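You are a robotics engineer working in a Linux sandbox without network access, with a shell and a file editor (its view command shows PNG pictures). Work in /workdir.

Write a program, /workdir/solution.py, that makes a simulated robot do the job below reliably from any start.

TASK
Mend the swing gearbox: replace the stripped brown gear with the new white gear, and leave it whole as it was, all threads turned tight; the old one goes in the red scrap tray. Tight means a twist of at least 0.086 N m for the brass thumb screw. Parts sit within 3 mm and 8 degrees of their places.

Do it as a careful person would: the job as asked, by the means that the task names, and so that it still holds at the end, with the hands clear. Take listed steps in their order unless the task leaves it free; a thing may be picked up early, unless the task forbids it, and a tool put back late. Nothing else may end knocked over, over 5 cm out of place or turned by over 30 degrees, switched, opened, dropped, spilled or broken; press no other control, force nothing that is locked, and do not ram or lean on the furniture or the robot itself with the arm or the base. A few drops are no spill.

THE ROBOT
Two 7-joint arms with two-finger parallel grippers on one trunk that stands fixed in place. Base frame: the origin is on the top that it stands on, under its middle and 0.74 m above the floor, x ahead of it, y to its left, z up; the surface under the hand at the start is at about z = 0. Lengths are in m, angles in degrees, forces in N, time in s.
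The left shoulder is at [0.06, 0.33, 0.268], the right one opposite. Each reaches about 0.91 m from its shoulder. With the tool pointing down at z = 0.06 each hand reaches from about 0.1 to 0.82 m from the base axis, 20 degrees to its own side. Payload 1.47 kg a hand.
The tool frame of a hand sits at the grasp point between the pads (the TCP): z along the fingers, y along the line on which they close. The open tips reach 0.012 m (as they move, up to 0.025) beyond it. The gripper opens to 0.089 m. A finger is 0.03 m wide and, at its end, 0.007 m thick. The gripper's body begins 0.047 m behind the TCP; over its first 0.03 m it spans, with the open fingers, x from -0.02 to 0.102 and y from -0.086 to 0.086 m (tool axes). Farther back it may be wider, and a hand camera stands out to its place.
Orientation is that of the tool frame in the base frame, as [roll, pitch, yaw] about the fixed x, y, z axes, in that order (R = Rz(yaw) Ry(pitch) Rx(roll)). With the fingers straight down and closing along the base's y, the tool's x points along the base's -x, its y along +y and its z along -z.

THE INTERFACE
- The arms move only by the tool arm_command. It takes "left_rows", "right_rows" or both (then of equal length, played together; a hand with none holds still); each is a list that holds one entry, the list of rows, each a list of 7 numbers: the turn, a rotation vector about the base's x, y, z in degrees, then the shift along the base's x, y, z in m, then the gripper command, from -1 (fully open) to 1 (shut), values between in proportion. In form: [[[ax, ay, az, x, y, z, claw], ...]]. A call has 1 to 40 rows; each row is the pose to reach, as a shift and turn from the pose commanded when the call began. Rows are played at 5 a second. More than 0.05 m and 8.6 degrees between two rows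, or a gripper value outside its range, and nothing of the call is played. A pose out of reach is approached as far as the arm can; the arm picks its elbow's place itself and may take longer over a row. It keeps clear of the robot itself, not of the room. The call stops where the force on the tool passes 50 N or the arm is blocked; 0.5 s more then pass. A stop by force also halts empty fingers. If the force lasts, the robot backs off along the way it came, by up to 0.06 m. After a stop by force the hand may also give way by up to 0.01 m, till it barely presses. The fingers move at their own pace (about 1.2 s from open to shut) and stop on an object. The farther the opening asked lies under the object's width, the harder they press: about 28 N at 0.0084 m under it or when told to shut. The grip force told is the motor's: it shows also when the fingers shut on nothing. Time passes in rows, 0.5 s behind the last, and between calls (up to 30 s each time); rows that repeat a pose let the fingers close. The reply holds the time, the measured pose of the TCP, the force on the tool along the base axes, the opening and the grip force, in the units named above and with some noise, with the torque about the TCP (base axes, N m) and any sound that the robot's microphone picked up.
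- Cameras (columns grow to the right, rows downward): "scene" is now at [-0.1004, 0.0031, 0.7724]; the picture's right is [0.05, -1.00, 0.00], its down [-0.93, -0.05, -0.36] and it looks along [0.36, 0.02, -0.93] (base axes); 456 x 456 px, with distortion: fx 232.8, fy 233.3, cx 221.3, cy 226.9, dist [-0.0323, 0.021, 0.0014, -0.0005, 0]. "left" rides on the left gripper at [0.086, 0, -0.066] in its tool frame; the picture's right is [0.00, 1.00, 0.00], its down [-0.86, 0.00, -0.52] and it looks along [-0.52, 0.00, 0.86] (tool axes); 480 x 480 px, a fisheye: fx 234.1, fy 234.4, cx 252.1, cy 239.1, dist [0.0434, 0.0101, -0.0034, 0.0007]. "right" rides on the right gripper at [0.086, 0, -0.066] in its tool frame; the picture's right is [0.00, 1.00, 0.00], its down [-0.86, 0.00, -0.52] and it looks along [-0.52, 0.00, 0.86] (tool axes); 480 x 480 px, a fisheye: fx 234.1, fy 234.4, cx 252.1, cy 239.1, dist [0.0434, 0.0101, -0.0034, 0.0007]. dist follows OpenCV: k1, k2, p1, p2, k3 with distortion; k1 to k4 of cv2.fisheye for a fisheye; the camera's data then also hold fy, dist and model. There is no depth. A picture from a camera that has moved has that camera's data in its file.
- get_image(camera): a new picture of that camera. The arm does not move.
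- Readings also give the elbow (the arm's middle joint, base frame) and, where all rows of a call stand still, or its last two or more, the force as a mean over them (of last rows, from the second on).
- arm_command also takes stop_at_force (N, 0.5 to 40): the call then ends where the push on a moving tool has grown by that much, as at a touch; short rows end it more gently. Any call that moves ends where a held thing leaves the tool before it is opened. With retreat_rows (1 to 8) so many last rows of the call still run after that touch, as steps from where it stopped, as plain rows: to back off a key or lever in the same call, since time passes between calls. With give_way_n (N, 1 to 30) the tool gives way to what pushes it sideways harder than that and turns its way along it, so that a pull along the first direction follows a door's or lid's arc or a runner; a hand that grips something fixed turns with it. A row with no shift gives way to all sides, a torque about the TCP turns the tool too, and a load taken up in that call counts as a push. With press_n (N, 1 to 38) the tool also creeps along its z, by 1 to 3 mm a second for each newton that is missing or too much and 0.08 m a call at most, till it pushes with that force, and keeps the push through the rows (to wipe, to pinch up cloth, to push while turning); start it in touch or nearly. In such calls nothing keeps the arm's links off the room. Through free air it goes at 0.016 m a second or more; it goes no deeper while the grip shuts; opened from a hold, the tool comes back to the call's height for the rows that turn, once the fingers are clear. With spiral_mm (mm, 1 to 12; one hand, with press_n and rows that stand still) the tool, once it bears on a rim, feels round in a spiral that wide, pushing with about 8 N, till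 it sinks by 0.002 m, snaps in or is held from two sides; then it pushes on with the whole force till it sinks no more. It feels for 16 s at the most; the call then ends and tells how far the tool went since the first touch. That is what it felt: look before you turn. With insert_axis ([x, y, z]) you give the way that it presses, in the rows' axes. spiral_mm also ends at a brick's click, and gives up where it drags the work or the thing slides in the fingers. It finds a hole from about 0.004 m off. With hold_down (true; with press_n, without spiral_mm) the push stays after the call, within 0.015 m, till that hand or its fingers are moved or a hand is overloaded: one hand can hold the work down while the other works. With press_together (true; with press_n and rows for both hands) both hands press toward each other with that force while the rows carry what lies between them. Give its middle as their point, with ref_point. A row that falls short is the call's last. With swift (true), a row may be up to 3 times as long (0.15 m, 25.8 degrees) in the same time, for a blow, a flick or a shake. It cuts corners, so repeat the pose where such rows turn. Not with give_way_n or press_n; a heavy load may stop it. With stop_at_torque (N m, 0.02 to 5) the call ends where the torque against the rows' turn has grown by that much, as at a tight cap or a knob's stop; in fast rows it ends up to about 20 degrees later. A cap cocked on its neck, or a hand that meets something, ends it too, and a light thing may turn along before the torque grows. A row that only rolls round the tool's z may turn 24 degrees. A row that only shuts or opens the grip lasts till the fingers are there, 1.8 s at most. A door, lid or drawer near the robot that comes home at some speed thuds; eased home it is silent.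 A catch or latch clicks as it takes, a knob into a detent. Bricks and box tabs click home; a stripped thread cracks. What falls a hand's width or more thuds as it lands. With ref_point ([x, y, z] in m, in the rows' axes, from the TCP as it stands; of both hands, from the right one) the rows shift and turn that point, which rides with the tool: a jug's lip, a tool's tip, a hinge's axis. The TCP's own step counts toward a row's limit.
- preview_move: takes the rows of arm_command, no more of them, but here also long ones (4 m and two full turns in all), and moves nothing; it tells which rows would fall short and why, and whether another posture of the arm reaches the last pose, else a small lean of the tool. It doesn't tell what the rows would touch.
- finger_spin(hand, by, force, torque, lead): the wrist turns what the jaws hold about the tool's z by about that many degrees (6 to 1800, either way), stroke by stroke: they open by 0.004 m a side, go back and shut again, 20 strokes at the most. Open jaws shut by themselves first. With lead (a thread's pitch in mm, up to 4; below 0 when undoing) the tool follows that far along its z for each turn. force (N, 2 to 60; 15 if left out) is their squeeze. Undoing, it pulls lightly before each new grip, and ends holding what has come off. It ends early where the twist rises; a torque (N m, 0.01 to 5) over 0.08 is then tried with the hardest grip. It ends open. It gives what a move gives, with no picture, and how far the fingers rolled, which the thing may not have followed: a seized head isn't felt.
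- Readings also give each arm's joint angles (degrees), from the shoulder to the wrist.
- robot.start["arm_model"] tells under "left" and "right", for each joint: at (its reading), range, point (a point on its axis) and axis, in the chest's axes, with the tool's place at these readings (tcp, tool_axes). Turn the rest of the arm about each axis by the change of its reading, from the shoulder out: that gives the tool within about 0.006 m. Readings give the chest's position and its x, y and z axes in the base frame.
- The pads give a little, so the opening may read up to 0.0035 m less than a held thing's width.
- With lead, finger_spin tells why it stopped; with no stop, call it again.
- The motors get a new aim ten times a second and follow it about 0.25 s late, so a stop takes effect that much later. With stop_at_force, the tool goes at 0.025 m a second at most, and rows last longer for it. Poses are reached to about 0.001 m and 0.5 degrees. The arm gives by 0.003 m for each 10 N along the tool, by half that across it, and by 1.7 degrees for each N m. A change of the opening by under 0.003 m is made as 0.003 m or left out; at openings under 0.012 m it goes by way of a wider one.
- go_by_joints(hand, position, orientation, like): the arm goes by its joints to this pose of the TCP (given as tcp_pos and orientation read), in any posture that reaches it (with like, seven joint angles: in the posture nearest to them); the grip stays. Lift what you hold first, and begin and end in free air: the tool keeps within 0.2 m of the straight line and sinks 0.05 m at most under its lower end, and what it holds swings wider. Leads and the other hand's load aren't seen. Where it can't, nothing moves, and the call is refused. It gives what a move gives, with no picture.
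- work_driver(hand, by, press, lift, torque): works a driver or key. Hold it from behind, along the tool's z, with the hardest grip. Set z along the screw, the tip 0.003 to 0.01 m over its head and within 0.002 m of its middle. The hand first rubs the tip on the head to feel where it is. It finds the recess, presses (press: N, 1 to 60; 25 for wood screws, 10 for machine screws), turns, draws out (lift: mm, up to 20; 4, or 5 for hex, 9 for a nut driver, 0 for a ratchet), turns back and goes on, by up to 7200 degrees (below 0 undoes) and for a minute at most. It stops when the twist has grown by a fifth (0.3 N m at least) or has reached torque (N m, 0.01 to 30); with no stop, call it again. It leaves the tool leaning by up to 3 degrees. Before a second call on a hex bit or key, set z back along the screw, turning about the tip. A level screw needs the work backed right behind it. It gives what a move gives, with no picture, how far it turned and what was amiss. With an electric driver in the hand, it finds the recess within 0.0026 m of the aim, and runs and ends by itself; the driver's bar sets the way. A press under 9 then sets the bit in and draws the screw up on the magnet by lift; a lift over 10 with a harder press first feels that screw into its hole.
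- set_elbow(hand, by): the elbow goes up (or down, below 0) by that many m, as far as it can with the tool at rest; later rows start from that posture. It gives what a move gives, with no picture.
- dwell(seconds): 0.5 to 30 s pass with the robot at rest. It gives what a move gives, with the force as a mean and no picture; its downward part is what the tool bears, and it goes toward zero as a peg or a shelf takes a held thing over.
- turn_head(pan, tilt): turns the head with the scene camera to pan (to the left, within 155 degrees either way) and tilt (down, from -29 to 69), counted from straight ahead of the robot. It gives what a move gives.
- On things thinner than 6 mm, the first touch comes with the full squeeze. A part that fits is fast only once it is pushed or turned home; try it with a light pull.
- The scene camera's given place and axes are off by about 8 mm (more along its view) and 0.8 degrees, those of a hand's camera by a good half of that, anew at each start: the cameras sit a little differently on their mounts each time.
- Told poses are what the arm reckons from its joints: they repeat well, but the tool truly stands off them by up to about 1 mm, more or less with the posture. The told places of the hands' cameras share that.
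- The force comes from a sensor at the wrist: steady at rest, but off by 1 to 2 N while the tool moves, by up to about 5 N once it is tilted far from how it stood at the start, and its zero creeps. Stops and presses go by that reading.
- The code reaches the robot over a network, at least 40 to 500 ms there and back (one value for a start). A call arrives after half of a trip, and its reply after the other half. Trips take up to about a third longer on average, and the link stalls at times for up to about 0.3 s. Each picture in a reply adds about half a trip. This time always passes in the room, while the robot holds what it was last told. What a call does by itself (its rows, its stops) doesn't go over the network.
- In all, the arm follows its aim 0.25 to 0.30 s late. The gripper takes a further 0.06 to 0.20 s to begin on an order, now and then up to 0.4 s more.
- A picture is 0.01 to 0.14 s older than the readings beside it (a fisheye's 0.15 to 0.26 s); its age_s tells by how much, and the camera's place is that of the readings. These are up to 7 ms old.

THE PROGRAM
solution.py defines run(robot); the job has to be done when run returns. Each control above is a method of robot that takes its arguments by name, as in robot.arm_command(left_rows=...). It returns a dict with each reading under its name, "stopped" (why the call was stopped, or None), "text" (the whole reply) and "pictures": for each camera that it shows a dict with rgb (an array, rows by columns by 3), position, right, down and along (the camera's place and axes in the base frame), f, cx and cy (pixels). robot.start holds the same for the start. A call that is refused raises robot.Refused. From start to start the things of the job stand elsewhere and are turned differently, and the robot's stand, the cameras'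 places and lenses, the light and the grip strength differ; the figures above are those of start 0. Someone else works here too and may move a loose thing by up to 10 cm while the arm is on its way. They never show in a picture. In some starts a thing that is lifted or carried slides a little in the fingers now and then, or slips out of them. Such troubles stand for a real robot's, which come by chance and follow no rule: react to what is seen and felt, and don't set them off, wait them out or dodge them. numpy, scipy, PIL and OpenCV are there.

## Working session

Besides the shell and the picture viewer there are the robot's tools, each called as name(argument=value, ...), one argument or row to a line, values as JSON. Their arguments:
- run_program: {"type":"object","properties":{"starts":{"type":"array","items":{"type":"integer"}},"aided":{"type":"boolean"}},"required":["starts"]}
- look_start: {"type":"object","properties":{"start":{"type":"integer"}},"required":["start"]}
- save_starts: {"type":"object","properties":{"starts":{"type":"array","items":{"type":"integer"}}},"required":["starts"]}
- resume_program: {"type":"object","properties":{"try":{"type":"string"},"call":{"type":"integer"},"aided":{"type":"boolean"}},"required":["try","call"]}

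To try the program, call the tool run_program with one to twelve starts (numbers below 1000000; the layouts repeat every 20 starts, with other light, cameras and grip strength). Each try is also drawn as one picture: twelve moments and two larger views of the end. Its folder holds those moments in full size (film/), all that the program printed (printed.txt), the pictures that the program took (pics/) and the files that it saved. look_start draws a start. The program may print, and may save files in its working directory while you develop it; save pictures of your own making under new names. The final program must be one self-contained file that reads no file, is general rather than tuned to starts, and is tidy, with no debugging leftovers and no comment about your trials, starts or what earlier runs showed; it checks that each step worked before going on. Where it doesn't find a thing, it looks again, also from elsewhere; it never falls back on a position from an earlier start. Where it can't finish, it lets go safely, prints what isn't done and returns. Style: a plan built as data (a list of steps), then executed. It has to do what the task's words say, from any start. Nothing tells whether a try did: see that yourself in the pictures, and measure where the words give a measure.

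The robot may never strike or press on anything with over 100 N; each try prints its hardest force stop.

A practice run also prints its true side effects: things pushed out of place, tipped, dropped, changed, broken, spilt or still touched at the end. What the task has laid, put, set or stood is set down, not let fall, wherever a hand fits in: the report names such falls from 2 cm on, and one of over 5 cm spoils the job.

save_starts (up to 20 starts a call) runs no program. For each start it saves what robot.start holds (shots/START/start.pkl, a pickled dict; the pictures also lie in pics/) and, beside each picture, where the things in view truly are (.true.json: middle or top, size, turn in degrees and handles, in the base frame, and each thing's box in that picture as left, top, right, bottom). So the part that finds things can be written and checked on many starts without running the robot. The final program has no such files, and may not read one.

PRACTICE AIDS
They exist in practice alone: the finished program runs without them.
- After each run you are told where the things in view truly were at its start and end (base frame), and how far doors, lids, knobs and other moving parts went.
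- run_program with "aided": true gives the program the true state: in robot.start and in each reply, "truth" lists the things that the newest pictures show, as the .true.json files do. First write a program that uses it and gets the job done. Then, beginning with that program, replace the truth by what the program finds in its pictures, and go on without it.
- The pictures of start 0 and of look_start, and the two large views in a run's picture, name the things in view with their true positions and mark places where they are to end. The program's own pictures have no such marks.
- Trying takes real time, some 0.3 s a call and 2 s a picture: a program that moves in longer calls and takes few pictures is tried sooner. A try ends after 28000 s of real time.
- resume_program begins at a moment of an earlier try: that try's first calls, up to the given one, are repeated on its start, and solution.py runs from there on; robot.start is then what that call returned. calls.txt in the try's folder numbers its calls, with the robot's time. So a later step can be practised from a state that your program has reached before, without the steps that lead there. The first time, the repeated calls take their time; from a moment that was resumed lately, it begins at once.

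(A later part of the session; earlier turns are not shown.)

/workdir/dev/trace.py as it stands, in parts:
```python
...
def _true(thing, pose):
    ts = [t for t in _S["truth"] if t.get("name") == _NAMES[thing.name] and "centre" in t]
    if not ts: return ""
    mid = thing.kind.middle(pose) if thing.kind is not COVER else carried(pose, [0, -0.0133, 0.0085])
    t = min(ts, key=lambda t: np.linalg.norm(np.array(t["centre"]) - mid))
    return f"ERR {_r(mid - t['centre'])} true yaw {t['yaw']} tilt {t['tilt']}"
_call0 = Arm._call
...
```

```bash
cd /workdir; for s in 3 13; do echo "#### $s"; grep -v "^   \[" runs/013_start$s/trace.txt | grep -v "None$" | cut -c1-200 | sed 's/np.float64//g; s/true yaw/y/' | awk 'NR<=2 || /Done: find/{p=1} p' | awk 'NR<=3 || f; /Done: find/{f=1}' ; done
```

```text
#### 3
  find_gearbox (1.3s) ([326.0, -114.0], 0)
  find_gearbox (1.9s) ([325.0, -116.0], 0)
  measure_gearbox (1.2s) (6, 0.83, [323.6, -119.4], 0.04, [-3.0, 2.9, -1.6], 'ERR [0.6, 0.6, 0.0] y -90.0 tilt 0')
  choose_grip (0.2s) ('knob', [323.6, -119.4, 122.3], [-90.0, 0.0], 0.0198, 'mat')
  find knob seat merit 2.28 at [323.5, -119.4, 95.0] lean 0 heading 0.0 ERR [0.5, 0.6, 0.0] y -90.0 tilt 0
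  choose_grip (0.1s) ('knob', [323.5, -119.4, 122.3], [-90.0, 0.0], 0.0198, 'mat')
  memorise (0.0s) ('knob', [-0.2, 0.0, 27.0], 'seems', [-0.6, 0.2], 0.1, 'ERR [0.3, 1.0, -0.2] y -90.0 tilt 0')
  choose_place (0.1s) ('mat', ([218.0, -41.8, 25.8], [-90.0, 0.0]))
  update (0.4s) ('knob', [-0.2, 0.0, 27.0], 'lean', 0.3, 0.1, 'ERR [0.2, 1.2, -0.8] y -90.0 tilt 0')
  choose_place (0.1s) ('mat', ([218.0, -41.8, 25.8], [-90.0, -0.0]))
  sink (0.0s) (np.True_, [0.2, 0.1, 1.0])
  find knob loose merit 1.98 at [218.4, -41.6, 0.0] lean 0 heading 0.0 ERR [0.4, 1.4, 0.0] y -90.0 tilt 0
== Done: pull the knob off.
  choose_grip (0.1s) ('near screw', [283.6, -119.4, 108.8], [-90.0, 0.0], 0.018, 'block')
  find near screw seat merit 2.25 at [283.5, -119.4, 67.0] lean 0 heading 0.0 ERR [0.5, 0.6, 0.0] y -90.0 tilt 0
  choose_grip (0.0s) ('near screw', [283.5, -119.4, 108.8], [-90.0, 0.0], 0.018, 'block')
  stroke (0.1s) ((-134.95990312231322), (15.040096877686778))
  memorise (0.0s) ('near screw', [-1.1, 0.0, 41.5], 'seems', [-1.1, 0.4], 105.0, 'ERR [0.2, 0.5, 0.1] y -142.0 tilt 2')
  find screw block loose merit 2.14 at [368.2, -354.7, 0.0] lean 0 heading 90.2 ERR [0.2, 0.3, 0.0] y -90.0 tilt 0
  choose_place (0.0s) ('block', ([368.3, -375.5, 51.5], [-90.0, 0.0]))
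  update (0.4s) ('near screw', [-1.1, 0.0, 41.5], 'lean', 0.1, 0.2, 'ERR [0.5, 0.6, 0.5] y 113.0 tilt 2')
  follow (0.0s) ('screw block', True, [368.7, -354.7], 90.3, 'ERR [0.7, 0.3, 0.0] y -90.0 tilt 0')
  choose_place (0.0s) ('block', ([368.8, -375.6, 51.5], [-90.0, 0.0]))
  sink (0.0s) (np.True_, [0.1, -0.4, 0.0])
  find near screw block merit 2.28 at [369.3, -376.8, 10.0] lean 0 heading 90.3 ERR [0.3, 0.2, 0.0] y 113.0 tilt 0
== Done: take the near screw out.
  choose_grip (0.1s) ('far screw', [363.6, -119.4, 108.8], [-90.0, 0.0], 0.018, 'block')
  find far screw seat merit 2.25 at [363.6, -119.4, 67.0] lean 0 heading 0.0 ERR [0.6, 0.6, 0.0] y -90.0 tilt 0
  choose_grip (0.0s) ('far screw', [363.6, -119.4, 108.8], [-90.0, 0.0], 0.018, 'block')
  stroke (0.1s) ((-144.95990312231325), (5.04009687768675))
  memorise (0.0s) ('far screw', [-0.8, 0.0, 41.4], 'seems', [-1.3, 0.3], 95.0, 'ERR [-0.0, 0.7, -0.3] y -143.0 tilt 0')
  find screw block loose merit 2.01 at [368.9, -354.7, 0.0] lean 0 heading -89.4 ERR [0.9, 0.3, 0.0] y -90.0 tilt 0
  choose_place (0.0s) ('block', ([368.7, -331.9, 51.4], [-90.0, 0.0]))
  update (0.4s) ('far screw', [-0.8, 0.0, 41.4], 'lean', 0.2, 0.3, 'ERR [-0.2, 0.5, -0.8] y 122.0 tilt 0')
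  follow (0.0s) ('screw block', True, [369.1, -355.0], 90.6, 'ERR [1.1, -0.0, 0.0] y -90.0 tilt 0')
  choose_place (0.0s) ('block', ([368.9, -332.2, 51.4], [-90.0, 0.0]))
  sink (0.0s) (np.True_, [0.0, 0.2, -0.1])
  find far screw block merit 2.27 at [369.0, -332.9, 10.0] lean 0 heading 90.6 ERR [0.0, 0.1, 0.0] y 122.0 tilt 0
== Done: take the far screw out.
  choose_grip (0.2s) ('cover', [323.6, -119.4, 102.0], [-90.0, 0.0], 0.0235, 'mat')
  find cover seat merit 2.29 at [323.7, -119.6, 72.0] lean 0 heading 1.2 ERR [-0.0, 0.1, -0.5] y -89.0 tilt 0
  choose_grip (0.1s) ('cover', [323.7, -119.6, 102.0], [-88.8, 0.0], 0.0235, 'mat')
  memorise (0.0s) ('cover', [0.3, 0.0, 29.9], 'seems', [-1.5, 0.1], 0.7, 'ERR [0.3, 0.7, -0.8] y -89.0 tilt 0')
  choose_place (0.1s) ('mat', ([158.0, 59.7, 29.9], [-89.4, 0.0]))
  update (0.7s) ('cover', [0.3, 0.0, 29.9], 'lean', 0.0, 0.3, 'ERR [0.2, 0.7, -0.7] y -90.0 tilt 0')
  choose_place (0.1s) ('mat', ([158.0, 59.7, 29.9], [-89.6, -0.0]))
  sink (0.0s) (np.True_, [0.8, 0.4, 0.1])
  find cover loose merit 1.81 at [159.2, 60.0, 0.0] lean 0 heading 0.5 ERR [0.3, 0.7, -0.5] y -90.0 tilt 0
== Done: lift the cover off.
  choose_grip (0.1s) ('brown gear', [323.6, -119.4, 97.8], [-90.0, 0.0], 0.0133, 'tray')
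  find brown gear seat merit 2.01 at [323.5, -119.4, 56.0] lean 0 heading 0.0 ERR [0.5, 0.6, 0.0] y -90.0 tilt 0
  choose_grip (0.0s) ('brown gear', [323.5, -119.4, 97.8], [-90.0, 0.0], 0.0133, 'tray')
  memorise (0.0s) ('brown gear', [-0.2, -0.0, 41.6], 'seems', [0.1, 0.1], 0.2, 'ERR [0.4, 1.1, -0.2] y -90.0 tilt 0')
  find scrap tray loose merit 2.06 at [303.2, 135.8, 0.0] lean 0 heading -89.9 ERR [0.2, 0.8, 0.0] y -90.0 tilt 0
  choose_place (0.0s) ('tray', ([303.2, 136.0, 45.4], [-90.0, 0.0]))
  update (0.5s) ('brown gear', [-0.2, -0.0, 40.2], 'lean', 0.2, -0.0, 'ERR [0.1, 1.0, 0.6] y -90.0 tilt 0')
  follow (0.0s) ('scrap tray', True, [303.9, 134.7], -89.7, 'ERR [0.9, -0.3, 0.0] y -90.0 tilt 0')
  choose_place (0.0s) ('tray', ([303.9, 135.0, 44.0], [-90.0, -0.0]))
  sink (0.0s) (np.True_, [0.7, 0.1, 1.7])
  find brown gear loose merit 1.79 at [305.5, 134.4, 4.0] lean 0 heading 0.0 ERR [1.5, 0.4, -0.0] y -90.0 tilt 0
== Done: put the brown gear in the scrap tray.
  choose_grip (0.3s) ('white gear', [429.0, -68.4, 41.6], [-165.0, -8.0], 0.014, 'seat')
  find white gear loose merit 1.70 at [431.8, -68.6, 0.0] lean 0 heading 0.0 ERR [0.8, 0.4, 0.0] y -171.0 tilt 0
  choose_grip (0.1s) ('white gear', [429.0, -69.4, 41.6], [-165.0, -8.0], 0.014, 'seat')
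  memorise (0.0s) ('white gear', [-3.0, -0.0, 41.9], 'seems', [-1.2, 0.0], 0.1, 'ERR [1.3, 1.1, -0.4] y -171.0 tilt 0')
  choose_place (0.0s) ('seat', ([323.6, -122.3, 97.9], [-90.0, -8.0]))
  update (0.5s) ('white gear', [-3.0, -0.0, 41.9], 'lean', 0.3, 75.0, 'ERR [0.4, 1.5, -0.4] y -96.0 tilt 0')
  choose_place (0.0s) ('seat', ([323.6, -122.3, 97.9], [-90.0, -8.0]))
  sink (0.0s) (np.True_, [0.1, 0.2, -0.2])
  find white gear seat merit 2.24 at [323.9, -119.4, 56.0] lean 0 heading 0.0 ERR [0.9, 0.6, 0.0] y -93.0 tilt 0
== Done: fit the white gear.
  choose_grip (0.1s) ('cover', [159.2, 60.0, 30.0], [-89.5, 0.0], 0.0235, 'seat')
  find cover loose merit 1.78 at [159.0, 59.7, 0.0] lean 0 heading 0.5 ERR [0.1, 0.4, -0.5] y -90.0 tilt 0
  choose_grip (0.0s) ('cover', [159.0, 59.7, 30.0], [-89.5, 0.0], 0.0235, 'seat')
  memorise (0.0s) ('cover', [0.2, 0.0, 30.0], 'seems', [-0.8, 0.4], 0.7, 'ERR [-0.2, 1.0, -0.8] y -90.0 tilt 0')
  choose_place (0.1s) ('seat', ([323.6, -119.6, 102.0], [-90.1, 0.0]))
  update (0.7s) ('cover', [0.2, 0.0, 30.0], 'lean', 0.2, 0.0, 'ERR [0.3, 0.2, -0.6] y -90.0 tilt 0')
  choose_place (0.0s) ('seat', ([323.6, -119.6, 102.0], [-89.9, 0.0]))
  sink (0.0s) (np.True_, [0.2, -0.2, 0.0])
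  find cover seat merit 2.28 at [323.9, -119.5, 72.0] lean 0 heading 0.1 ERR [0.9, 0.2, -0.5] y -90.0 tilt 0
== Done: put the cover on.
  find cover seat merit 2.26 at [323.8, -119.4, 72.0] lean 0 heading 0.0 ERR [0.8, 0.3, -0.5] y -90.0 tilt 0
  choose_grip (0.1s) ('far screw', [369.0, -332.9, 51.8], [-90.0, 0.0], 0.018, 'seat')
  find far screw block merit 2.30 at [368.9, -333.2, 10.0] lean 0 heading 90.6 ERR [-0.1, -0.2, 0.0] y 122.0 tilt 0
  choose_grip (0.0s) ('far screw', [368.9, -333.2, 51.8], [-90.0, 0.0], 0.018, 'seat')
  memorise (0.0s) ('far screw', [0.1, 0.0, 42.1], 'seems', [-1.3, 0.3], 90.6, 'ERR [0.1, 0.6, -0.5] y 122.0 tilt 0')
  choose_place (0.1s) ('seat', ([363.6, -119.5, 113.6], [-90.0, 0.0]))
  update (0.4s) ('far screw', [0.1, 0.0, 42.1], 'lean', 0.1, 90.6, 'ERR [0.4, 1.2, -0.7] y 122.0 tilt 0')
  choose_place (0.0s) ('seat', ([363.6, -119.5, 113.6], [-90.0, 0.0]))
  sink (0.0s) (np.True_, [-0.3, 0.0, 0.5])
  find far screw seat merit 2.14 at [363.7, -119.5, 70.7] lean 0 heading 0.0 ERR [0.7, 0.5, -0.3] y 122.0 tilt 0
== Done: put the far screw in.
  stroke (0.1s) ((-144.95990312231322), (5.040096877686764))
== Done: start the far screw's thread.
  choose_grip (0.1s) ('near screw', [369.8, -377.1, 51.8], [-90.0, 0.0], 0.018, 'seat')
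  find near screw block merit 2.27 at [369.8, -376.9, 10.0] lean 0 heading 90.6 ERR [0.8, 0.1, 0.0] y 113.0 tilt 0
  choose_grip (0.0s) ('near screw', [369.8, -376.9, 51.8], [-90.0, 0.0], 0.018, 'seat')
  memorise (0.0s) ('near screw', [-0.1, 0.0, 41.6], 'seems', [-1.1, 0.2], 90.7, 'ERR [0.4, 0.4, -0.3] y 113.0 tilt 0')
  choose_place (0.1s) ('seat', ([283.6, -119.4, 113.1], [-90.0, 0.0]))
  update (0.4s) ('near screw', [-0.1, 0.0, 41.6], 'lean', 0.2, 90.7, 'ERR [0.7, 0.8, -0.7] y 113.0 tilt 0')
  choose_place (0.0s) ('seat', ([283.6, -119.4, 113.1], [-90.0, 0.0]))
  sink (0.0s) (np.True_, [-0.4, 0.2, 0.3])
  find near screw seat merit 2.22 at [283.4, -119.6, 71.0] lean 0 heading 0.0 ERR [0.4, 0.4, -0.0] y 112.0 tilt 0
== Done: put the near screw in.
  stroke (0.1s) ((-134.95990312231322), (15.040096877686764))
== Done: start the near screw's thread.
  stroke (0.1s) ((-134.95990312231322), (15.040096877686764))
  find near screw seat merit 2.27 at [283.4, -119.5, 67.0] lean 0 heading 0.0 ERR [0.4, 0.5, 0.0] y -104.0 tilt 0
== Done: tighten the near screw.
  stroke (0.1s) ((-144.95990312231322), (5.040096877686764))
  find far screw seat merit 2.17 at [363.7, -119.4, 67.0] lean 0 heading 0.0 ERR [0.7, 0.6, 0.0] y -117.0 tilt 0
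== Done: tighten the far screw.
  choose_grip (0.1s) ('knob', [218.4, -41.6, 27.3], [-90.0, 0.0], 0.0198, 'seat')
  find knob loose merit 1.98 at [218.4, -41.8, 0.0] lean 0 heading 0.0 ERR [0.4, 1.2, 0.0] y -90.0 tilt 0
  choose_grip (0.0s) ('knob', [218.4, -41.8, 27.3], [-90.0, 0.0], 0.0198, 'seat')
  memorise (0.0s) ('knob', [-0.3, 0.0, 27.0], 'seems', [-0.8, 0.1], -0.2, 'ERR [0.7, 1.5, -0.4] y -90.0 tilt 0')
  choose_place (0.1s) ('seat', ([323.6, -119.1, 123.4], [-90.0, 0.0]))
  update (0.3s) ('knob', [-0.3, 0.0, 27.0], 'lean', 0.1, 0.2, 'ERR [0.0, 0.9, -0.7] y -89.0 tilt 0')
  choose_place (0.0s) ('seat', ([323.6, -119.1, 123.4], [-90.0, -0.0]))
  sink (0.0s) (np.True_, [-0.2, 0.3, 0.0])
  find knob seat merit 2.26 at [323.8, -119.4, 95.0] lean 0 heading 0.0 ERR [0.8, 0.6, -1.0] y -90.0 tilt 0
== Done: put the knob on.
== Done: press the knob home.
  find knob seat merit 2.37 at [323.6, -119.4, 95.0] lean 0 heading 0.0 ERR [0.6, 0.6, 0.0] y -90.0 tilt 0
  find near screw seat merit 2.07 at [283.7, -119.4, 67.5] lean 0 heading 0.0 ERR [0.7, 0.6, 0.5] y -104.0 tilt 0
  find far screw seat merit 2.30 at [363.6, -119.3, 67.0] lean 0 heading 0.0 ERR [0.6, 0.7, 0.0] y -117.0 tilt 0
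  find cover seat merit 2.16 at [323.6, -119.5, 72.0] lean 0 heading 0.9 ERR [0.8, 0.2, -0.5] y -89.0 tilt 0
  find brown gear loose merit 1.67 at [304.8, 135.0, 4.0] lean 0 heading 0.0 ERR [0.8, 1.0, -0.0] y -90.0 tilt 0
== Done: check the work.
#### 13
  find_gearbox (1.5s) ([320.0, -10.0], 0)
  find_gearbox (2.1s) ([320.0, -14.0], 0)
  measure_gearbox (1.1s) (6, 0.73, [323.2, -20.4], 0.49, [1.1, 7.2, -6.1], 'ERR [0.2, -0.4, 0.0] y -90.0 tilt 0')
  choose_grip (0.2s) ('knob', [323.2, -20.4, 122.3], [-89.5, 0.0], 0.0198, 'mat')
  find knob seat merit 2.34 at [323.4, -20.3, 95.0] lean 0 heading 0.5 ERR [0.4, -0.3, 0.0] y -90.0 tilt 0
  choose_grip (0.1s) ('knob', [323.4, -20.3, 122.3], [-89.5, 0.0], 0.0198, 'mat')
  memorise (0.0s) ('knob', [0.3, -0.0, 27.6], 'seems', [-0.0, -0.2], 0.5, 'ERR [0.6, -0.2, -0.1] y -90.0 tilt 0')
  choose_place (0.1s) ('mat', ([226.0, -96.3, 26.4], [-89.5, 0.0]))
  update (0.4s) ('knob', [0.3, -0.0, 27.6], 'lean', 0.3, 0.5, 'ERR [0.5, 0.0, -0.6] y -90.0 tilt 0')
  choose_place (0.1s) ('mat', ([226.0, -96.3, 26.4], [-89.5, -0.0]))
  sink (0.0s) (np.True_, [0.3, 0.8, 1.2])
  find knob loose merit 1.97 at [226.8, -95.3, 0.0] lean 0 heading 0.0 ERR [0.8, -0.3, 0.0] y -90.0 tilt 0
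== Done: pull the knob off.
  choose_grip (0.1s) ('near screw', [283.2, -20.7, 108.8], [-89.5, 0.0], 0.018, 'block')
  find near screw seat merit 2.39 at [283.2, -20.8, 67.0] lean 0 heading 0.5 ERR [0.2, -0.8, 0.0] y -90.0 tilt 0
  choose_grip (0.0s) ('near screw', [283.2, -20.8, 108.8], [-89.5, 0.0], 0.018, 'block')
  stroke (0.1s) ((-129.50587429666103), (20.494125703338952))
  memorise (0.0s) ('near screw', [-1.1, 0.0, 41.8], 'seems', [-0.3, -0.2], 110.0, 'ERR [0.7, 0.7, -0.3] y -147.0 tilt 1')
  find screw block loose merit 2.13 at [367.8, -255.3, 0.0] lean 0 heading -89.4 ERR [-0.2, -0.3, 0.0] y -90.0 tilt 0
  choose_place (0.0s) ('block', ([368.1, -276.2, 51.8], [-89.5, 0.0]))
  update (0.4s) ('near screw', [-1.1, 0.0, 41.8], 'lean', 0.4, 0.5, 'ERR [0.5, 0.1, 0.1] y 104.0 tilt 1')
  follow (0.0s) ('screw block', True, [368.0, -255.4], 90.6, 'ERR [-0.0, -0.4, 0.0] y -90.0 tilt 0')
  choose_place (0.0s) ('block', ([368.2, -276.3, 51.8], [-89.5, -0.0]))
  sink (0.0s) (np.True_, [0.2, 0.4, 0.3])
  find near screw block merit 2.24 at [368.6, -276.8, 10.0] lean 0 heading 90.6 ERR [0.6, 0.2, 0.0] y 104.0 tilt 0
== Done: take the near screw out.
  choose_grip (0.1s) ('far screw', [363.2, -20.0, 108.8], [-89.5, 0.0], 0.018, 'block')
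  find far screw seat merit 2.36 at [363.3, -20.1, 67.0] lean 0 heading 0.5 ERR [0.3, -0.1, 0.0] y -90.0 tilt 0
  choose_grip (0.0s) ('far screw', [363.3, -20.1, 108.8], [-89.5, 0.0], 0.018, 'block')
  stroke (0.1s) ((-129.50587429666103), (20.494125703338966))
  memorise (0.0s) ('far screw', [-0.2, 0.0, 41.8], 'seems', [-0.7, -0.1], 110.4, 'ERR [-0.6, 0.4, -0.3] y -148.0 tilt 0')
  find screw block loose merit 2.04 at [367.7, -255.4, 0.0] lean 0 heading -89.4 ERR [-0.3, -0.4, 0.0] y -90.0 tilt 0
  choose_place (0.0s) ('block', ([367.5, -233.2, 51.8], [-89.5, 0.0]))
  update (0.4s) ('far screw', [-0.2, 0.0, 41.8], 'lean', 0.2, 0.5, 'ERR [0.9, 0.8, -0.5] y 102.0 tilt 0')
  follow (0.0s) ('screw block', True, [368.1, -255.2], 90.3, 'ERR [0.1, -0.2, 0.0] y -90.0 tilt 0')
  choose_place (0.0s) ('block', ([368.0, -233.0, 51.8], [-89.5, -0.0]))
  sink (0.0s) (np.True_, [0.2, 0.1, 0.2])
  find far screw block merit 2.40 at [368.5, -233.3, 10.0] lean 0 heading 90.3 ERR [0.5, -0.3, 0.0] y 102.0 tilt 0
== Done: take the far screw out.
  choose_grip (0.2s) ('cover', [323.2, -20.4, 102.0], [-89.5, 0.0], 0.0235, 'mat')
  find cover seat merit 2.26 at [323.4, -20.4, 72.0] lean 0 heading 0.4 ERR [0.5, -0.7, -0.5] y -90.0 tilt 0
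  choose_grip (0.1s) ('cover', [323.4, -20.4, 102.0], [-89.6, 0.0], 0.0235, 'mat')
  memorise (0.0s) ('cover', [-0.6, -0.0, 29.8], 'seems', [-0.5, -0.2], 0.6, 'ERR [0.5, -0.7, -0.6] y -90.0 tilt 0')
  choose_place (0.1s) ('mat', ([170.0, 10.6, 29.8], [-89.6, 0.0]))
  update (0.7s) ('cover', [-0.6, -0.0, 29.8], 'lean', 0.1, 0.6, 'ERR [0.7, -1.0, -0.3] y -90.0 tilt 0')
  choose_place (0.1s) ('mat', ([170.0, 10.6, 29.8], [-89.7, 0.0]))
  sink (0.0s) (np.True_, [0.9, 0.4, -0.1])
  find cover loose merit 1.83 at [170.8, 10.6, 0.0] lean 0 heading -0.0 ERR [-0.2, -0.7, -0.5] y -90.0 tilt 0
== Done: lift the cover off.
  choose_grip (0.1s) ('brown gear', [323.2, -20.4, 97.8], [-89.5, 0.0], 0.0133, 'tray')
  find brown gear seat merit 2.03 at [323.4, -20.3, 56.0] lean 0 heading 0.5 ERR [0.4, -0.3, 0.0] y -90.0 tilt 0
  choose_grip (0.0s) ('brown gear', [323.4, -20.3, 97.8], [-89.5, 0.0], 0.0133, 'tray')
  memorise (0.0s) ('brown gear', [-0.4, -0.0, 41.6], 'seems', [-0.9, 0.2], 0.4, 'ERR [0.8, -0.3, 0.0] y -90.0 tilt 0')
  find scrap tray loose merit 2.03 at [302.5, 234.2, 0.0] lean 0 heading -89.4 ERR [-0.5, -0.8, 0.0] y -90.0 tilt 0
  choose_place (0.0s) ('tray', ([302.5, 234.6, 45.4], [-89.5, 0.0]))
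  update (0.5s) ('brown gear', [-0.4, -0.0, 41.6], 'lean', 0.2, 0.3, 'ERR [0.4, -0.2, -0.1] y -90.0 tilt 0')
  follow (0.0s) ('scrap tray', True, [303.4, 233.4], -89.5, 'ERR [0.4, -1.6, 0.0] y -90.0 tilt 0')
  choose_place (0.0s) ('tray', ([303.4, 233.7, 45.4], [-89.5, -0.0]))
  sink (0.0s) (np.True_, [-0.1, -0.0, 0.2])
  find brown gear loose merit 1.83 at [304.6, 233.3, 4.0] lean 0 heading 0.0 ERR [0.6, -0.7, -0.0] y -89.0 tilt 0
== Done: put the brown gear in the scrap tray.
  choose_grip (0.2s) ('white gear', [125.4, -208.0, 41.1], [0.5, -15.0], 0.014, 'seat')
  find white gear loose merit 1.78 at [118.2, -206.9, 0.0] lean 0 heading 0.0 ERR [1.2, 0.1, 0.0] y -165.0 tilt 0
  choose_grip (5.0s) ('white gear', [126.9, -206.8, 39.9], [0.5, -25.0], 0.014, 'mat')
  memorise (0.0s) ('white gear', [-9.3, 0.0, 40.2], 'seems', [1.0, -0.0], -0.1, 'ERR [1.1, 0.2, -0.1] y -165.0 tilt 0')
  choose_place (0.1s) ('mat', ([290.1, -142.6, 40.2], [-89.5, -25.0]))
  update (0.4s) ('white gear', [-9.3, 0.0, 40.2], 'lean', 0.2, -90.2, 'ERR [1.0, -1.0, 0.0] y 104.0 tilt 1')
  choose_place (0.1s) ('mat', ([290.1, -142.6, 40.2], [-89.5, -25.0]))
  sink (0.0s) (np.True_, [0.3, -0.5, 0.0])
  find white gear loose merit 1.89 at [290.5, -132.9, 0.0] lean 0 heading 0.0 ERR [0.5, 0.1, 0.0] y 105.0 tilt 0
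  choose_grip (0.1s) ('white gear', [290.5, -132.9, 41.8], [-89.5, 0.0], 0.014, 'seat')
  find white gear loose merit 1.78 at [290.9, -131.9, 0.0] lean 0 heading 0.0 ERR [0.9, 1.1, 0.0] y 105.0 tilt 0
  choose_grip (0.0s) ('white gear', [290.9, -131.9, 41.8], [-89.5, 0.0], 0.014, 'seat')
  memorise (0.0s) ('white gear', [-0.3, 0.0, 41.4], 'seems', [-1.2, -0.2], 0.2, 'ERR [0.6, 1.2, 0.2] y 105.0 tilt 0')
  choose_place (0.0s) ('seat', ([323.2, -20.1, 97.4], [-89.5, 0.0]))
  update (0.5s) ('white gear', [-0.3, 0.0, 41.4], 'lean', 0.2, -0.2, 'ERR [0.9, 1.3, -0.0] y 104.0 tilt 0')
  choose_place (0.0s) ('seat', ([323.2, -20.1, 97.4], [-89.5, 0.0]))
  sink (0.0s) (np.True_, [-0.2, 1.3, 0.2])
  find white gear seat merit 2.17 at [322.9, -20.3, 56.0] lean 0 heading 0.5 ERR [-0.1, -0.3, 0.0] y 104.0 tilt 0
== Done: fit the white gear.
  choose_grip (0.1s) ('cover', [170.8, 10.6, 30.0], [-90.0, 0.0], 0.0235, 'seat')
  find cover loose merit 1.93 at [171.8, 10.5, 0.0] lean 0 heading 0.1 ERR [0.9, -0.8, -0.5] y -90.0 tilt 0
  choose_grip (0.0s) ('cover', [171.8, 10.5, 30.0], [-89.9, 0.0], 0.0235, 'seat')
  memorise (0.0s) ('cover', [-0.0, 0.0, 29.8], 'seems', [-0.7, -0.2], 0.1, 'ERR [0.8, -0.7, -0.4] y -91.0 tilt 0')
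  choose_place (0.1s) ('seat', ([323.2, -20.3, 101.8], [-89.1, 0.0]))
  update (0.6s) ('cover', [-0.0, 0.0, 29.8], 'lean', 0.2, 0.4, 'ERR [0.6, -0.8, 0.1] y -90.0 tilt 0')
  choose_place (0.0s) ('seat', ([323.2, -20.3, 101.8], [-88.9, 0.0]))
  sink (0.0s) (np.True_, [0.3, 0.1, -0.2])
  find cover seat merit 2.24 at [323.5, -20.4, 72.0] lean 0 heading 0.6 ERR [-0.3, -0.7, -0.5] y -90.0 tilt 0
== Done: put the cover on.
  find cover seat merit 2.20 at [323.6, -20.5, 72.0] lean 0 heading 0.3 ERR [-0.3, -0.8, -0.5] y -90.0 tilt 0
  choose_grip (0.1s) ('far screw', [368.5, -233.3, 51.8], [-89.5, 0.0], 0.018, 'seat')
  find far screw block merit 2.37 at [368.2, -233.0, 10.0] lean 0 heading 90.3 ERR [0.2, -0.0, 0.0] y 102.0 tilt 0
  choose_grip (0.0s) ('far screw', [368.2, -233.0, 51.8], [-89.5, 0.0], 0.018, 'seat')
  memorise (0.0s) ('far screw', [-0.5, -0.0, 41.5], 'seems', [-1.2, -0.2], 90.3, 'ERR [1.1, -0.1, -0.1] y 102.0 tilt 0')
  choose_place (0.1s) ('seat', ([363.2, -19.6, 113.0], [-89.5, 0.0]))
  update (0.5s) ('far screw', [-0.5, -0.0, 41.5], 'lean', 0.3, 90.4, 'ERR [0.9, -0.0, -0.1] y 102.0 tilt 0')
  choose_place (0.0s) ('seat', ([363.2, -19.6, 113.0], [-89.5, 0.0]))
  sink (0.0s) (np.True_, [-0.3, 0.4, -0.1])
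  find far screw seat merit 2.32 at [363.4, -20.0, 71.5] lean 0 heading 0.5 ERR [0.4, -0.0, 0.5] y 102.0 tilt 0
== Done: put the far screw in.
  stroke (0.1s) ((-129.50587429666103), (20.494125703338966))
== Done: start the far screw's thread.
  choose_grip (0.1s) ('near screw', [368.7, -276.6, 51.8], [-89.5, 0.0], 0.018, 'seat')
  find near screw block merit 2.35 at [367.9, -276.9, 10.0] lean 0 heading 90.3 ERR [-0.1, 0.1, 0.0] y 104.0 tilt 0
  choose_grip (0.0s) ('near screw', [367.9, -276.9, 51.8], [-89.5, 0.0], 0.018, 'seat')
  memorise (0.0s) ('near screw', [-0.0, 0.0, 42.3], 'seems', [-0.9, -0.3], 90.3, 'ERR [0.7, 0.3, 0.0] y 104.0 tilt 0')
  choose_place (0.1s) ('seat', ([283.2, -20.7, 113.8], [-89.5, 0.0]))
  update (0.4s) ('near screw', [-0.0, 0.0, 42.3], 'lean', 0.2, 90.3, 'ERR [0.7, 0.6, 0.2] y 104.0 tilt 0')
  choose_place (0.0s) ('seat', ([283.2, -20.7, 113.8], [-89.5, 0.0]))
  sink (0.0s) (np.True_, [-0.5, 0.5, -0.2])
  find near screw seat merit 2.38 at [283.2, -20.7, 71.5] lean 0 heading 0.5 ERR [0.2, -0.7, 0.5] y 104.0 tilt 0
== Done: put the near screw in.
  stroke (0.1s) ((-129.50587429666103), (20.494125703338966))
== Done: start the near screw's thread.
  stroke (0.1s) ((-129.50587429666103), (20.494125703338966))
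  find near screw seat merit 2.31 at [283.4, -20.7, 67.0] lean 0 heading 0.5 ERR [0.4, -0.7, 0.0] y -114.0 tilt 0
== Done: tighten the near screw.
  stroke (0.1s) ((-129.50587429666103), (20.494125703338966))
  find far screw seat merit 2.32 at [363.3, -20.1, 67.0] lean 0 heading 0.5 ERR [0.3, -0.1, 0.0] y -132.0 tilt 0
== Done: tighten the far screw.
  choose_grip (0.1s) ('knob', [226.8, -95.3, 27.3], [-89.5, 0.0], 0.0198, 'seat')
  find knob loose merit 2.02 at [227.0, -95.0, 0.0] lean 0 heading 0.0 ERR [1.0, -0.0, 0.0] y -90.0 tilt 0
  choose_grip (0.0s) ('knob', [227.0, -95.0, 27.3], [-89.5, 0.0], 0.0198, 'seat')
  memorise (0.0s) ('knob', [-0.0, 0.0, 27.4], 'seems', [-0.2, -0.2], -0.0, 'ERR [1.0, -0.1, 0.1] y -90.0 tilt 0')
  choose_place (0.1s) ('seat', ([323.2, -20.4, 123.8], [-89.5, 0.0]))
  update (0.4s) ('knob', [-0.0, 0.0, 27.4], 'lean', 0.2, 0.0, 'ERR [0.4, 0.6, 0.4] y -90.0 tilt 0')
  choose_place (0.0s) ('seat', ([323.2, -20.4, 123.8], [-89.5, -0.0]))
  sink (0.0s) (np.True_, [-0.1, 0.1, -0.0])
  find knob seat merit 2.37 at [323.1, -20.4, 96.3] lean 0 heading 0.5 ERR [0.1, -0.4, 0.3] y -90.0 tilt 0
== Done: put the knob on.
== Done: press the knob home.
  find knob seat merit 2.34 at [323.1, -20.4, 95.0] lean 0 heading 0.5 ERR [0.1, -0.4, 0.0] y -90.0 tilt 0
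  find near screw seat merit 2.17 at [283.2, -20.6, 67.9] lean 0 heading 0.5 ERR [0.2, -0.6, 0.9] y -114.0 tilt 0
  find far screw seat merit 2.27 at [363.3, -20.0, 67.0] lean 0 heading 0.5 ERR [0.3, -0.0, 0.0] y -132.0 tilt 0
  find cover seat merit 2.17 at [323.6, -20.4, 72.0] lean 0 heading 0.3 ERR [0.7, -0.7, -0.5] y -90.0 tilt 0
  find brown gear loose merit 1.74 at [303.4, 233.8, 4.0] lean 0 heading 0.0 ERR [-0.6, -0.2, -0.0] y -89.0 tilt 0
== Done: check the work.
```

```bash
cd /workdir; awk '/Done: start the near/{f=1} f' runs/013_start3/trace.txt | cut -c1-330 | sed 's/np.float64//g' | head -75
```

```text
== Done: start the near screw's thread.
  stroke (0.1s) ((-134.95990312231322), (15.040096877686764))
   [343] t657.5 arm_command n6  p[283.6, -119.3, 161.7] o[-179.9, -0.2, 90.1] F[-0.9, -0.2, -0.8] Tz-0.04 w0.0275 
   [344] t660.9 arm_command n13 {'stop_at_force': 4} p[284.2, -119.3, 111.2] o[-179.9, -0.2, 89.9] F[-0.6, -0.3, -0.6] Tz-0.03 w0.0275 
   [345] t661.9 arm_command n1  p[284.3, -119.3, 111.4] o[-179.9, -0.2, 89.9] F[-0.6, -0.3, -0.7] Tz-0.03 w0.0275 
   [346] t662.9 arm_command n1  p[283.2, -119.2, 111.4] o[-179.9, 0.3, 90.4] F[-0.5, -0.4, -0.7] Tz-0.03 w0.0275 
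   [347] t664.0 arm_command n1  p[283.0, -119.8, 111.7] o[179.8, 0.0, 90.1] F[-0.4, 0.1, -0.8] Tz-0.04 w0.0275 
   [348] t665.0 arm_command n1  p[283.8, -119.5, 111.8] o[179.8, 0.0, 90.2] F[-0.7, -0.2, -0.8] Tz-0.04 w0.0275 
   [349] t668.0 arm_command n8  p[283.6, -119.8, 111.6] o[179.8, 0.1, -164.9] F[0.2, -1.1, -0.5] Tz-0.02 w0.0181 
   [350] t670.2 arm_command n7  p[283.0, -119.9, 111.2] o[179.9, 0.4, 44.9] F[-4.7, -4.4, 4.6] Tz-0.02 w0.0181 
   [351] t674.6 arm_command n10  p[283.7, -119.8, 111.8] o[179.9, 0.2, -165.1] F[-0.4, -1.0, -0.3] Tz-0.05 w0.0176 
   [352] t676.9 arm_command n7  p[282.9, -120.0, 111.3] o[-180.0, 0.4, 44.6] F[-5.2, -4.0, 4.1] Tz-0.01 w0.0176 
   [353] t681.4 arm_command n10  p[283.9, -119.6, 111.4] o[180.0, 0.1, -165.2] F[0.0, -1.1, -0.5] Tz-0.03 w0.0181 
   [354] t683.7 arm_command n7  p[282.8, -120.0, 111.2] o[179.9, 0.3, 44.6] F[-4.8, -4.0, 4.5] Tz-0.02 w0.0181 
   [355] t688.1 arm_command n10  p[284.0, -119.7, 111.1] o[180.0, 0.0, -165.0] F[0.4, -2.8, 0.0] Tz-0.04 w0.0181 
   [356] t690.4 arm_command n7  p[283.0, -119.9, 110.8] o[-179.9, 0.3, 44.8] F[-5.0, -4.4, 4.3] Tz-0.01 w0.0181 
   [357] t694.6 arm_command n10  p[283.4, -119.5, 110.6] o[-179.9, 0.1, -164.9] F[-0.3, -1.6, -0.7] Tz-0.02 w0.0176 
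   [358] t696.9 arm_command n7  p[283.3, -119.6, 110.3] o[-179.9, 0.2, 44.9] F[-2.3, -4.6, 3.3] Tz-0.02 w0.0176 
   [359] t701.2 arm_command n10  p[283.8, -119.9, 110.3] o[180.0, 0.1, -165.1] F[-0.8, -0.8, -0.7] Tz-0.01 w0.0181 
   [360] t703.5 arm_command n7  p[283.4, -120.1, 109.9] o[-179.9, 0.3, 44.7] F[-5.0, -3.7, 4.5] Tz-0.02 w0.0181 
   [361] t708.1 arm_command n10  p[283.9, -119.8, 110.1] o[-180.0, 0.1, -164.9] F[-0.2, -2.1, -0.7] Tz-0.03 w0.0181 
   [362] t710.4 arm_command n7  p[283.1, -119.9, 109.7] o[179.9, 0.3, 44.9] F[-4.9, -5.1, 4.5] Tz-0.02 w0.0181 
   [363] t714.7 arm_command n10  p[283.5, -119.7, 110.1] o[179.9, 0.2, -164.9] F[0.3, -2.5, -0.6] Tz-0.02 w0.0176 
   [364] t718.5 arm_command n15 {'stop_at_torque': 0.08} p[283.2, -119.8, 109.7] o[-180.0, 0.3, 44.8] F[-4.3, -4.6, 4.7] Tz-0.04 w0.0176 
   [365] t722.7 arm_command n10  p[283.8, -119.8, 109.6] o[179.9, 0.2, -165.2] F[0.9, -2.4, -0.1] Tz-0.03 w0.0181 
   [366] t726.5 arm_command n15 {'stop_at_torque': 0.08} p[283.0, -120.0, 109.3] o[179.9, 0.4, 44.9] F[-4.1, -4.0, 4.2] Tz-0.03 w0.0181 
   [367] t730.8 arm_command n10  p[283.7, -119.7, 109.4] o[-179.9, 0.1, -164.8] F[0.5, -2.8, 0.3] Tz-0.02 w0.0181 
   [368] t734.7 arm_command n15 {'stop_at_torque': 0.08} p[283.2, -120.0, 109.0] o[179.9, 0.3, 44.8] F[-4.1, -4.1, 4.9] Tz-0.04 w0.0181 
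   [369] t739.0 arm_command n10  p[284.2, -119.6, 109.7] o[179.9, 0.0, -165.2] F[0.5, -2.7, 0.0] Tz-0.02 w0.0176 
   [370] t741.2 arm_command n15 {'stop_at_torque': 0.08} p[283.9, -120.0, 109.6] o[-179.9, 0.0, 138.2] F[-1.5, 0.5, -0.2] Tz-0.05 w0.0176 stopped in row 8 (right hand): the torque grew by the amount asked; the commanded pose is now the measured one
   [371] t742.9 arm_command n2  p[283.9, -120.0, 109.5] o[-179.9, 0.0, 138.3] F[-0.6, -0.3, -0.5] Tz-0.03 w0.0275 
   [372] t744.7 arm_command n5  p[284.2, -119.8, 109.4] o[180.0, 0.1, 175.0] F[-0.9, -0.5, -0.6] Tz-0.03 w0.0275 
   [373] t758.9 finger_spin n0 {'hand': 'right', 'by': 90, 'force': 60, 'torque': 0.15, 'lead': 0.8} p[283.8, -120.0, 109.0] o[180.0, 0.1, 155.2] F[-0.6, -0.3, -0.2] Tz-0.02 w0.0275 fingers rolled: 10.0; strokes: 2; stopped: the twist at the wrist rose to the torque asked for
   [374] t760.1 arm_command n2  p[283.8, -120.0, 109.0] o[180.0, 0.1, 155.2] F[-0.8, -0.4, -0.4] Tz-0.03 w0.0275 
   [375] t761.9 arm_command n5  p[283.9, -120.4, 159.2] o[180.0, 0.1, 155.2] F[-0.8, -0.5, -0.5] Tz-0.04 w0.0275 
   [376] t763.0 arm_command n1  p[284.1, -120.2, 161.6] o[180.0, 0.1, 155.2] F[-0.7, -0.5, -0.6] Tz-0.03 w0.0275 
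   [377] t765.6 arm_command n9  p[283.8, -119.0, 161.8] o[-179.9, 0.1, 90.2] F[-0.6, -0.3, -0.3] Tz-0.03 w0.0275 
   [378] look
  find near screw seat merit 2.27 at [283.4, -119.5, 67.0] lean 0 heading 0.0 ERR [0.4, 0.5, 0.0] true yaw -104.0 tilt 0
== Done: tighten the near screw.
  stroke (0.1s) ((-144.95990312231322), (5.040096877686764))
   [379] t768.2 arm_command n4  p[363.6, -119.9, 161.9] o[-179.8, 0.1, 90.4] F[-0.9, -0.4, -0.8] Tz-0.03 w0.0275 
   [380] t769.3 arm_command n1  p[363.9, -118.6, 161.9] o[-179.9, 0.1, 89.9] F[-0.7, -0.4, -0.5] Tz-0.03 w0.0275 
   [381] t772.7 arm_command n13 {'stop_at_force': 4} p[363.7, -119.5, 111.1] o[179.9, -0.1, 89.9] F[-0.7, -0.1, -0.4] Tz-0.02 w0.0275 
   [382] t775.8 arm_command n8  p[363.9, -119.9, 112.2] o[179.9, 0.0, -175.1] F[0.0, -2.7, 1.8] Tz-0.03 w0.0181 
   [383] t778.0 arm_command n7  p[362.6, -120.0, 111.6] o[179.7, 0.0, 35.2] F[-3.7, -4.1, 4.3] Tz-0.04 w0.0181 
   [384] t782.5 arm_command n10  p[363.8, -119.9, 111.4] o[179.8, -0.1, -175.0] F[0.4, -2.1, -0.2] Tz-0.03 w0.0176 
   [385] t784.8 arm_command n7  p[362.9, -120.1, 111.1] o[179.8, 0.1, 34.7] F[-1.5, -4.7, 2.9] Tz-0.02 w0.0176 
   [386] t789.2 arm_command n10  p[363.9, -119.8, 110.9] o[179.8, -0.3, -175.1] F[-0.6, -2.8, -0.2] Tz-0.04 w0.0181 
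   [387] t791.5 arm_command n7  p[362.9, -120.1, 110.5] o[179.9, 0.1, 35.1] F[-4.2, -4.2, 3.8] Tz-0.03 w0.0181 
   [388] t796.4 arm_command n10  p[363.6, -119.6, 111.0] o[179.9, -0.2, -174.9] F[-0.3, -2.4, -0.3] Tz-0.05 w0.0181 
   [389] t798.6 arm_command n7  p[363.3, -119.7, 110.7] o[179.9, 0.0, 34.7] F[-1.4, -2.2, 2.1] Tz-0.02 w0.0181 
   [390] t802.3 arm_command n10  p[363.6, -119.7, 110.7] o[179.8, 0.0, -175.0] F[-0.6, -1.9, 0.3] Tz-0.02 w0.0176 
   [391] t804.5 arm_command n7  p[363.0, -119.8, 110.2] o[179.9, 0.1, 34.8] F[-1.8, -3.9, 3.1] Tz-0.01 w0.0176 
   [392] t809.1 arm_command n10  p[363.5, -119.7, 110.0] o[179.9, -0.1, -174.8] F[-0.3, -2.8, 0.0] Tz-0.03 w0.0181 
   [393] t811.3 arm_command n7  p[363.3, -120.1, 109.7] o[-180.0, 0.0, 34.9] F[-1.8, -3.8, 2.6] Tz-0.03 w0.0181 
   [394] t815.4 arm_command n10  p[363.5, -119.7, 110.4] o[-179.9, -0.1, -174.7] F[-0.6, -0.9, -0.2] Tz-0.03 w0.0181 
   [395] t819.5 arm_command n15 {'stop_at_torque': 0.08} p[363.2, -119.8, 110.0] o[179.8, -0.1, 34.8] F[-1.8, -1.2, 2.2] Tz-0.04 w0.0181 
   [396] t823.6 arm_command n10  p[363.8, -120.0, 109.5] o[179.9, 0.0, -174.8] F[0.9, -2.6, 0.3] Tz-0.02 w0.0176 
   [397] t827.5 arm_command n15 {'stop_at_torque': 0.08} p[363.2, -120.2, 109.2] o[179.8, 0.0, 35.1] F[-3.3, -4.0, 3.8] Tz-0.02 w0.0176 
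   [398] t832.0 arm_command n10  p[363.7, -119.9, 109.8] o[179.8, -0.1, -174.9] F[-0.4, -3.1, -0.5] Tz-0.04 w0.0181 
   [399] t836.2 arm_command n15 {'stop_at_torque': 0.08} p[363.0, -119.8, 109.3] o[179.7, -0.1, 34.9] F[-1.9, -4.2, 2.8] Tz-0.01 w0.0181 
   [400] t840.5 arm_command n10  p[363.2, -119.9, 109.3] o[179.7, -0.1, -175.2] F[-0.8, -0.6, -0.5] Tz-0.04 w0.0181 
   [401] t844.3 arm_command n15 {'stop_at_torque': 0.08} p[363.3, -119.6, 109.0] o[179.7, -0.2, 35.0] F[-1.2, -1.6, 2.2] Tz-0.02 w0.0181 
   [402] t848.5 arm_command n10  p[363.5, -119.8, 109.3] o[179.9, -0.3, -174.9] F[-0.6, -0.2, -0.3] Tz-0.02 w0.0176 
   [403] t851.0 arm_command n15 {'stop_at_torque': 0.08} p[363.3, -119.7, 109.2] o[179.9, -0.2, 111.6] F[-0.7, 0.4, -0.6] Tz-0.05 w0.0176 stopped in row 9 (right hand): the torque grew by the amount asked; the commanded pose is now the measured one
   [404] t852.6 arm_command n2  p[363.3, -119.7, 109.2] o[179.9, -0.3, 111.6] F[-0.8, -0.4, -0.7] Tz-0.03 w0.0275 
   [405] t855.0 arm_command n8  p[363.3, -119.8, 109.0] o[179.9, -0.2, 165.1] F[-0.8, -0.1, -0.5] Tz-0.03 w0.0275 
   [406] t868.8 finger_spin n0 {'hand': 'right', 'by': 90, 'force': 60, 'torque': 0.15, 'lead': 0.8} p[363.7, -120.2, 108.8] o[179.9, -0.2, 140.0] F[-0.8, -0.2, -0.5] Tz-0.03 w0.0275 fingers rolled: 10.0; strokes: 2; stopped: the twist at the wrist rose to the torque asked for
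   [407] t870.0 arm_command n2  p[363.7, -120.2, 108.8] o[179.9, -0.2, 140.0] F[-0.8, -0.3, -0.5] Tz-0.03 w0.0275 
   [408] t871.9 arm_command n5  p[363.1, -120.7, 158.5] o[179.8, -0.2, 140.0] F[-0.9, -0.5, -0.9] Tz-0.03 w0.0275 
   [409] t872.9 arm_command n1  p[364.0, -119.3, 162.0] o[-179.7, 0.1, 140.0] F[-0.7, -0.4, -0.6] Tz-0.03 w0.0275 
   [410] t875.1 arm_command n7  p[363.6, -119.2, 161.8] o[180.0, 0.1, 90.2] F[-0.6, -0.8, -0.5] Tz-0.03 w0.0275 
   [411] look
  find far screw seat merit 2.17 at [363.7, -119.4, 67.0] lean 0 heading 0.0 ERR [0.7, 0.6, 0.0] true yaw -117.0 tilt 0
```

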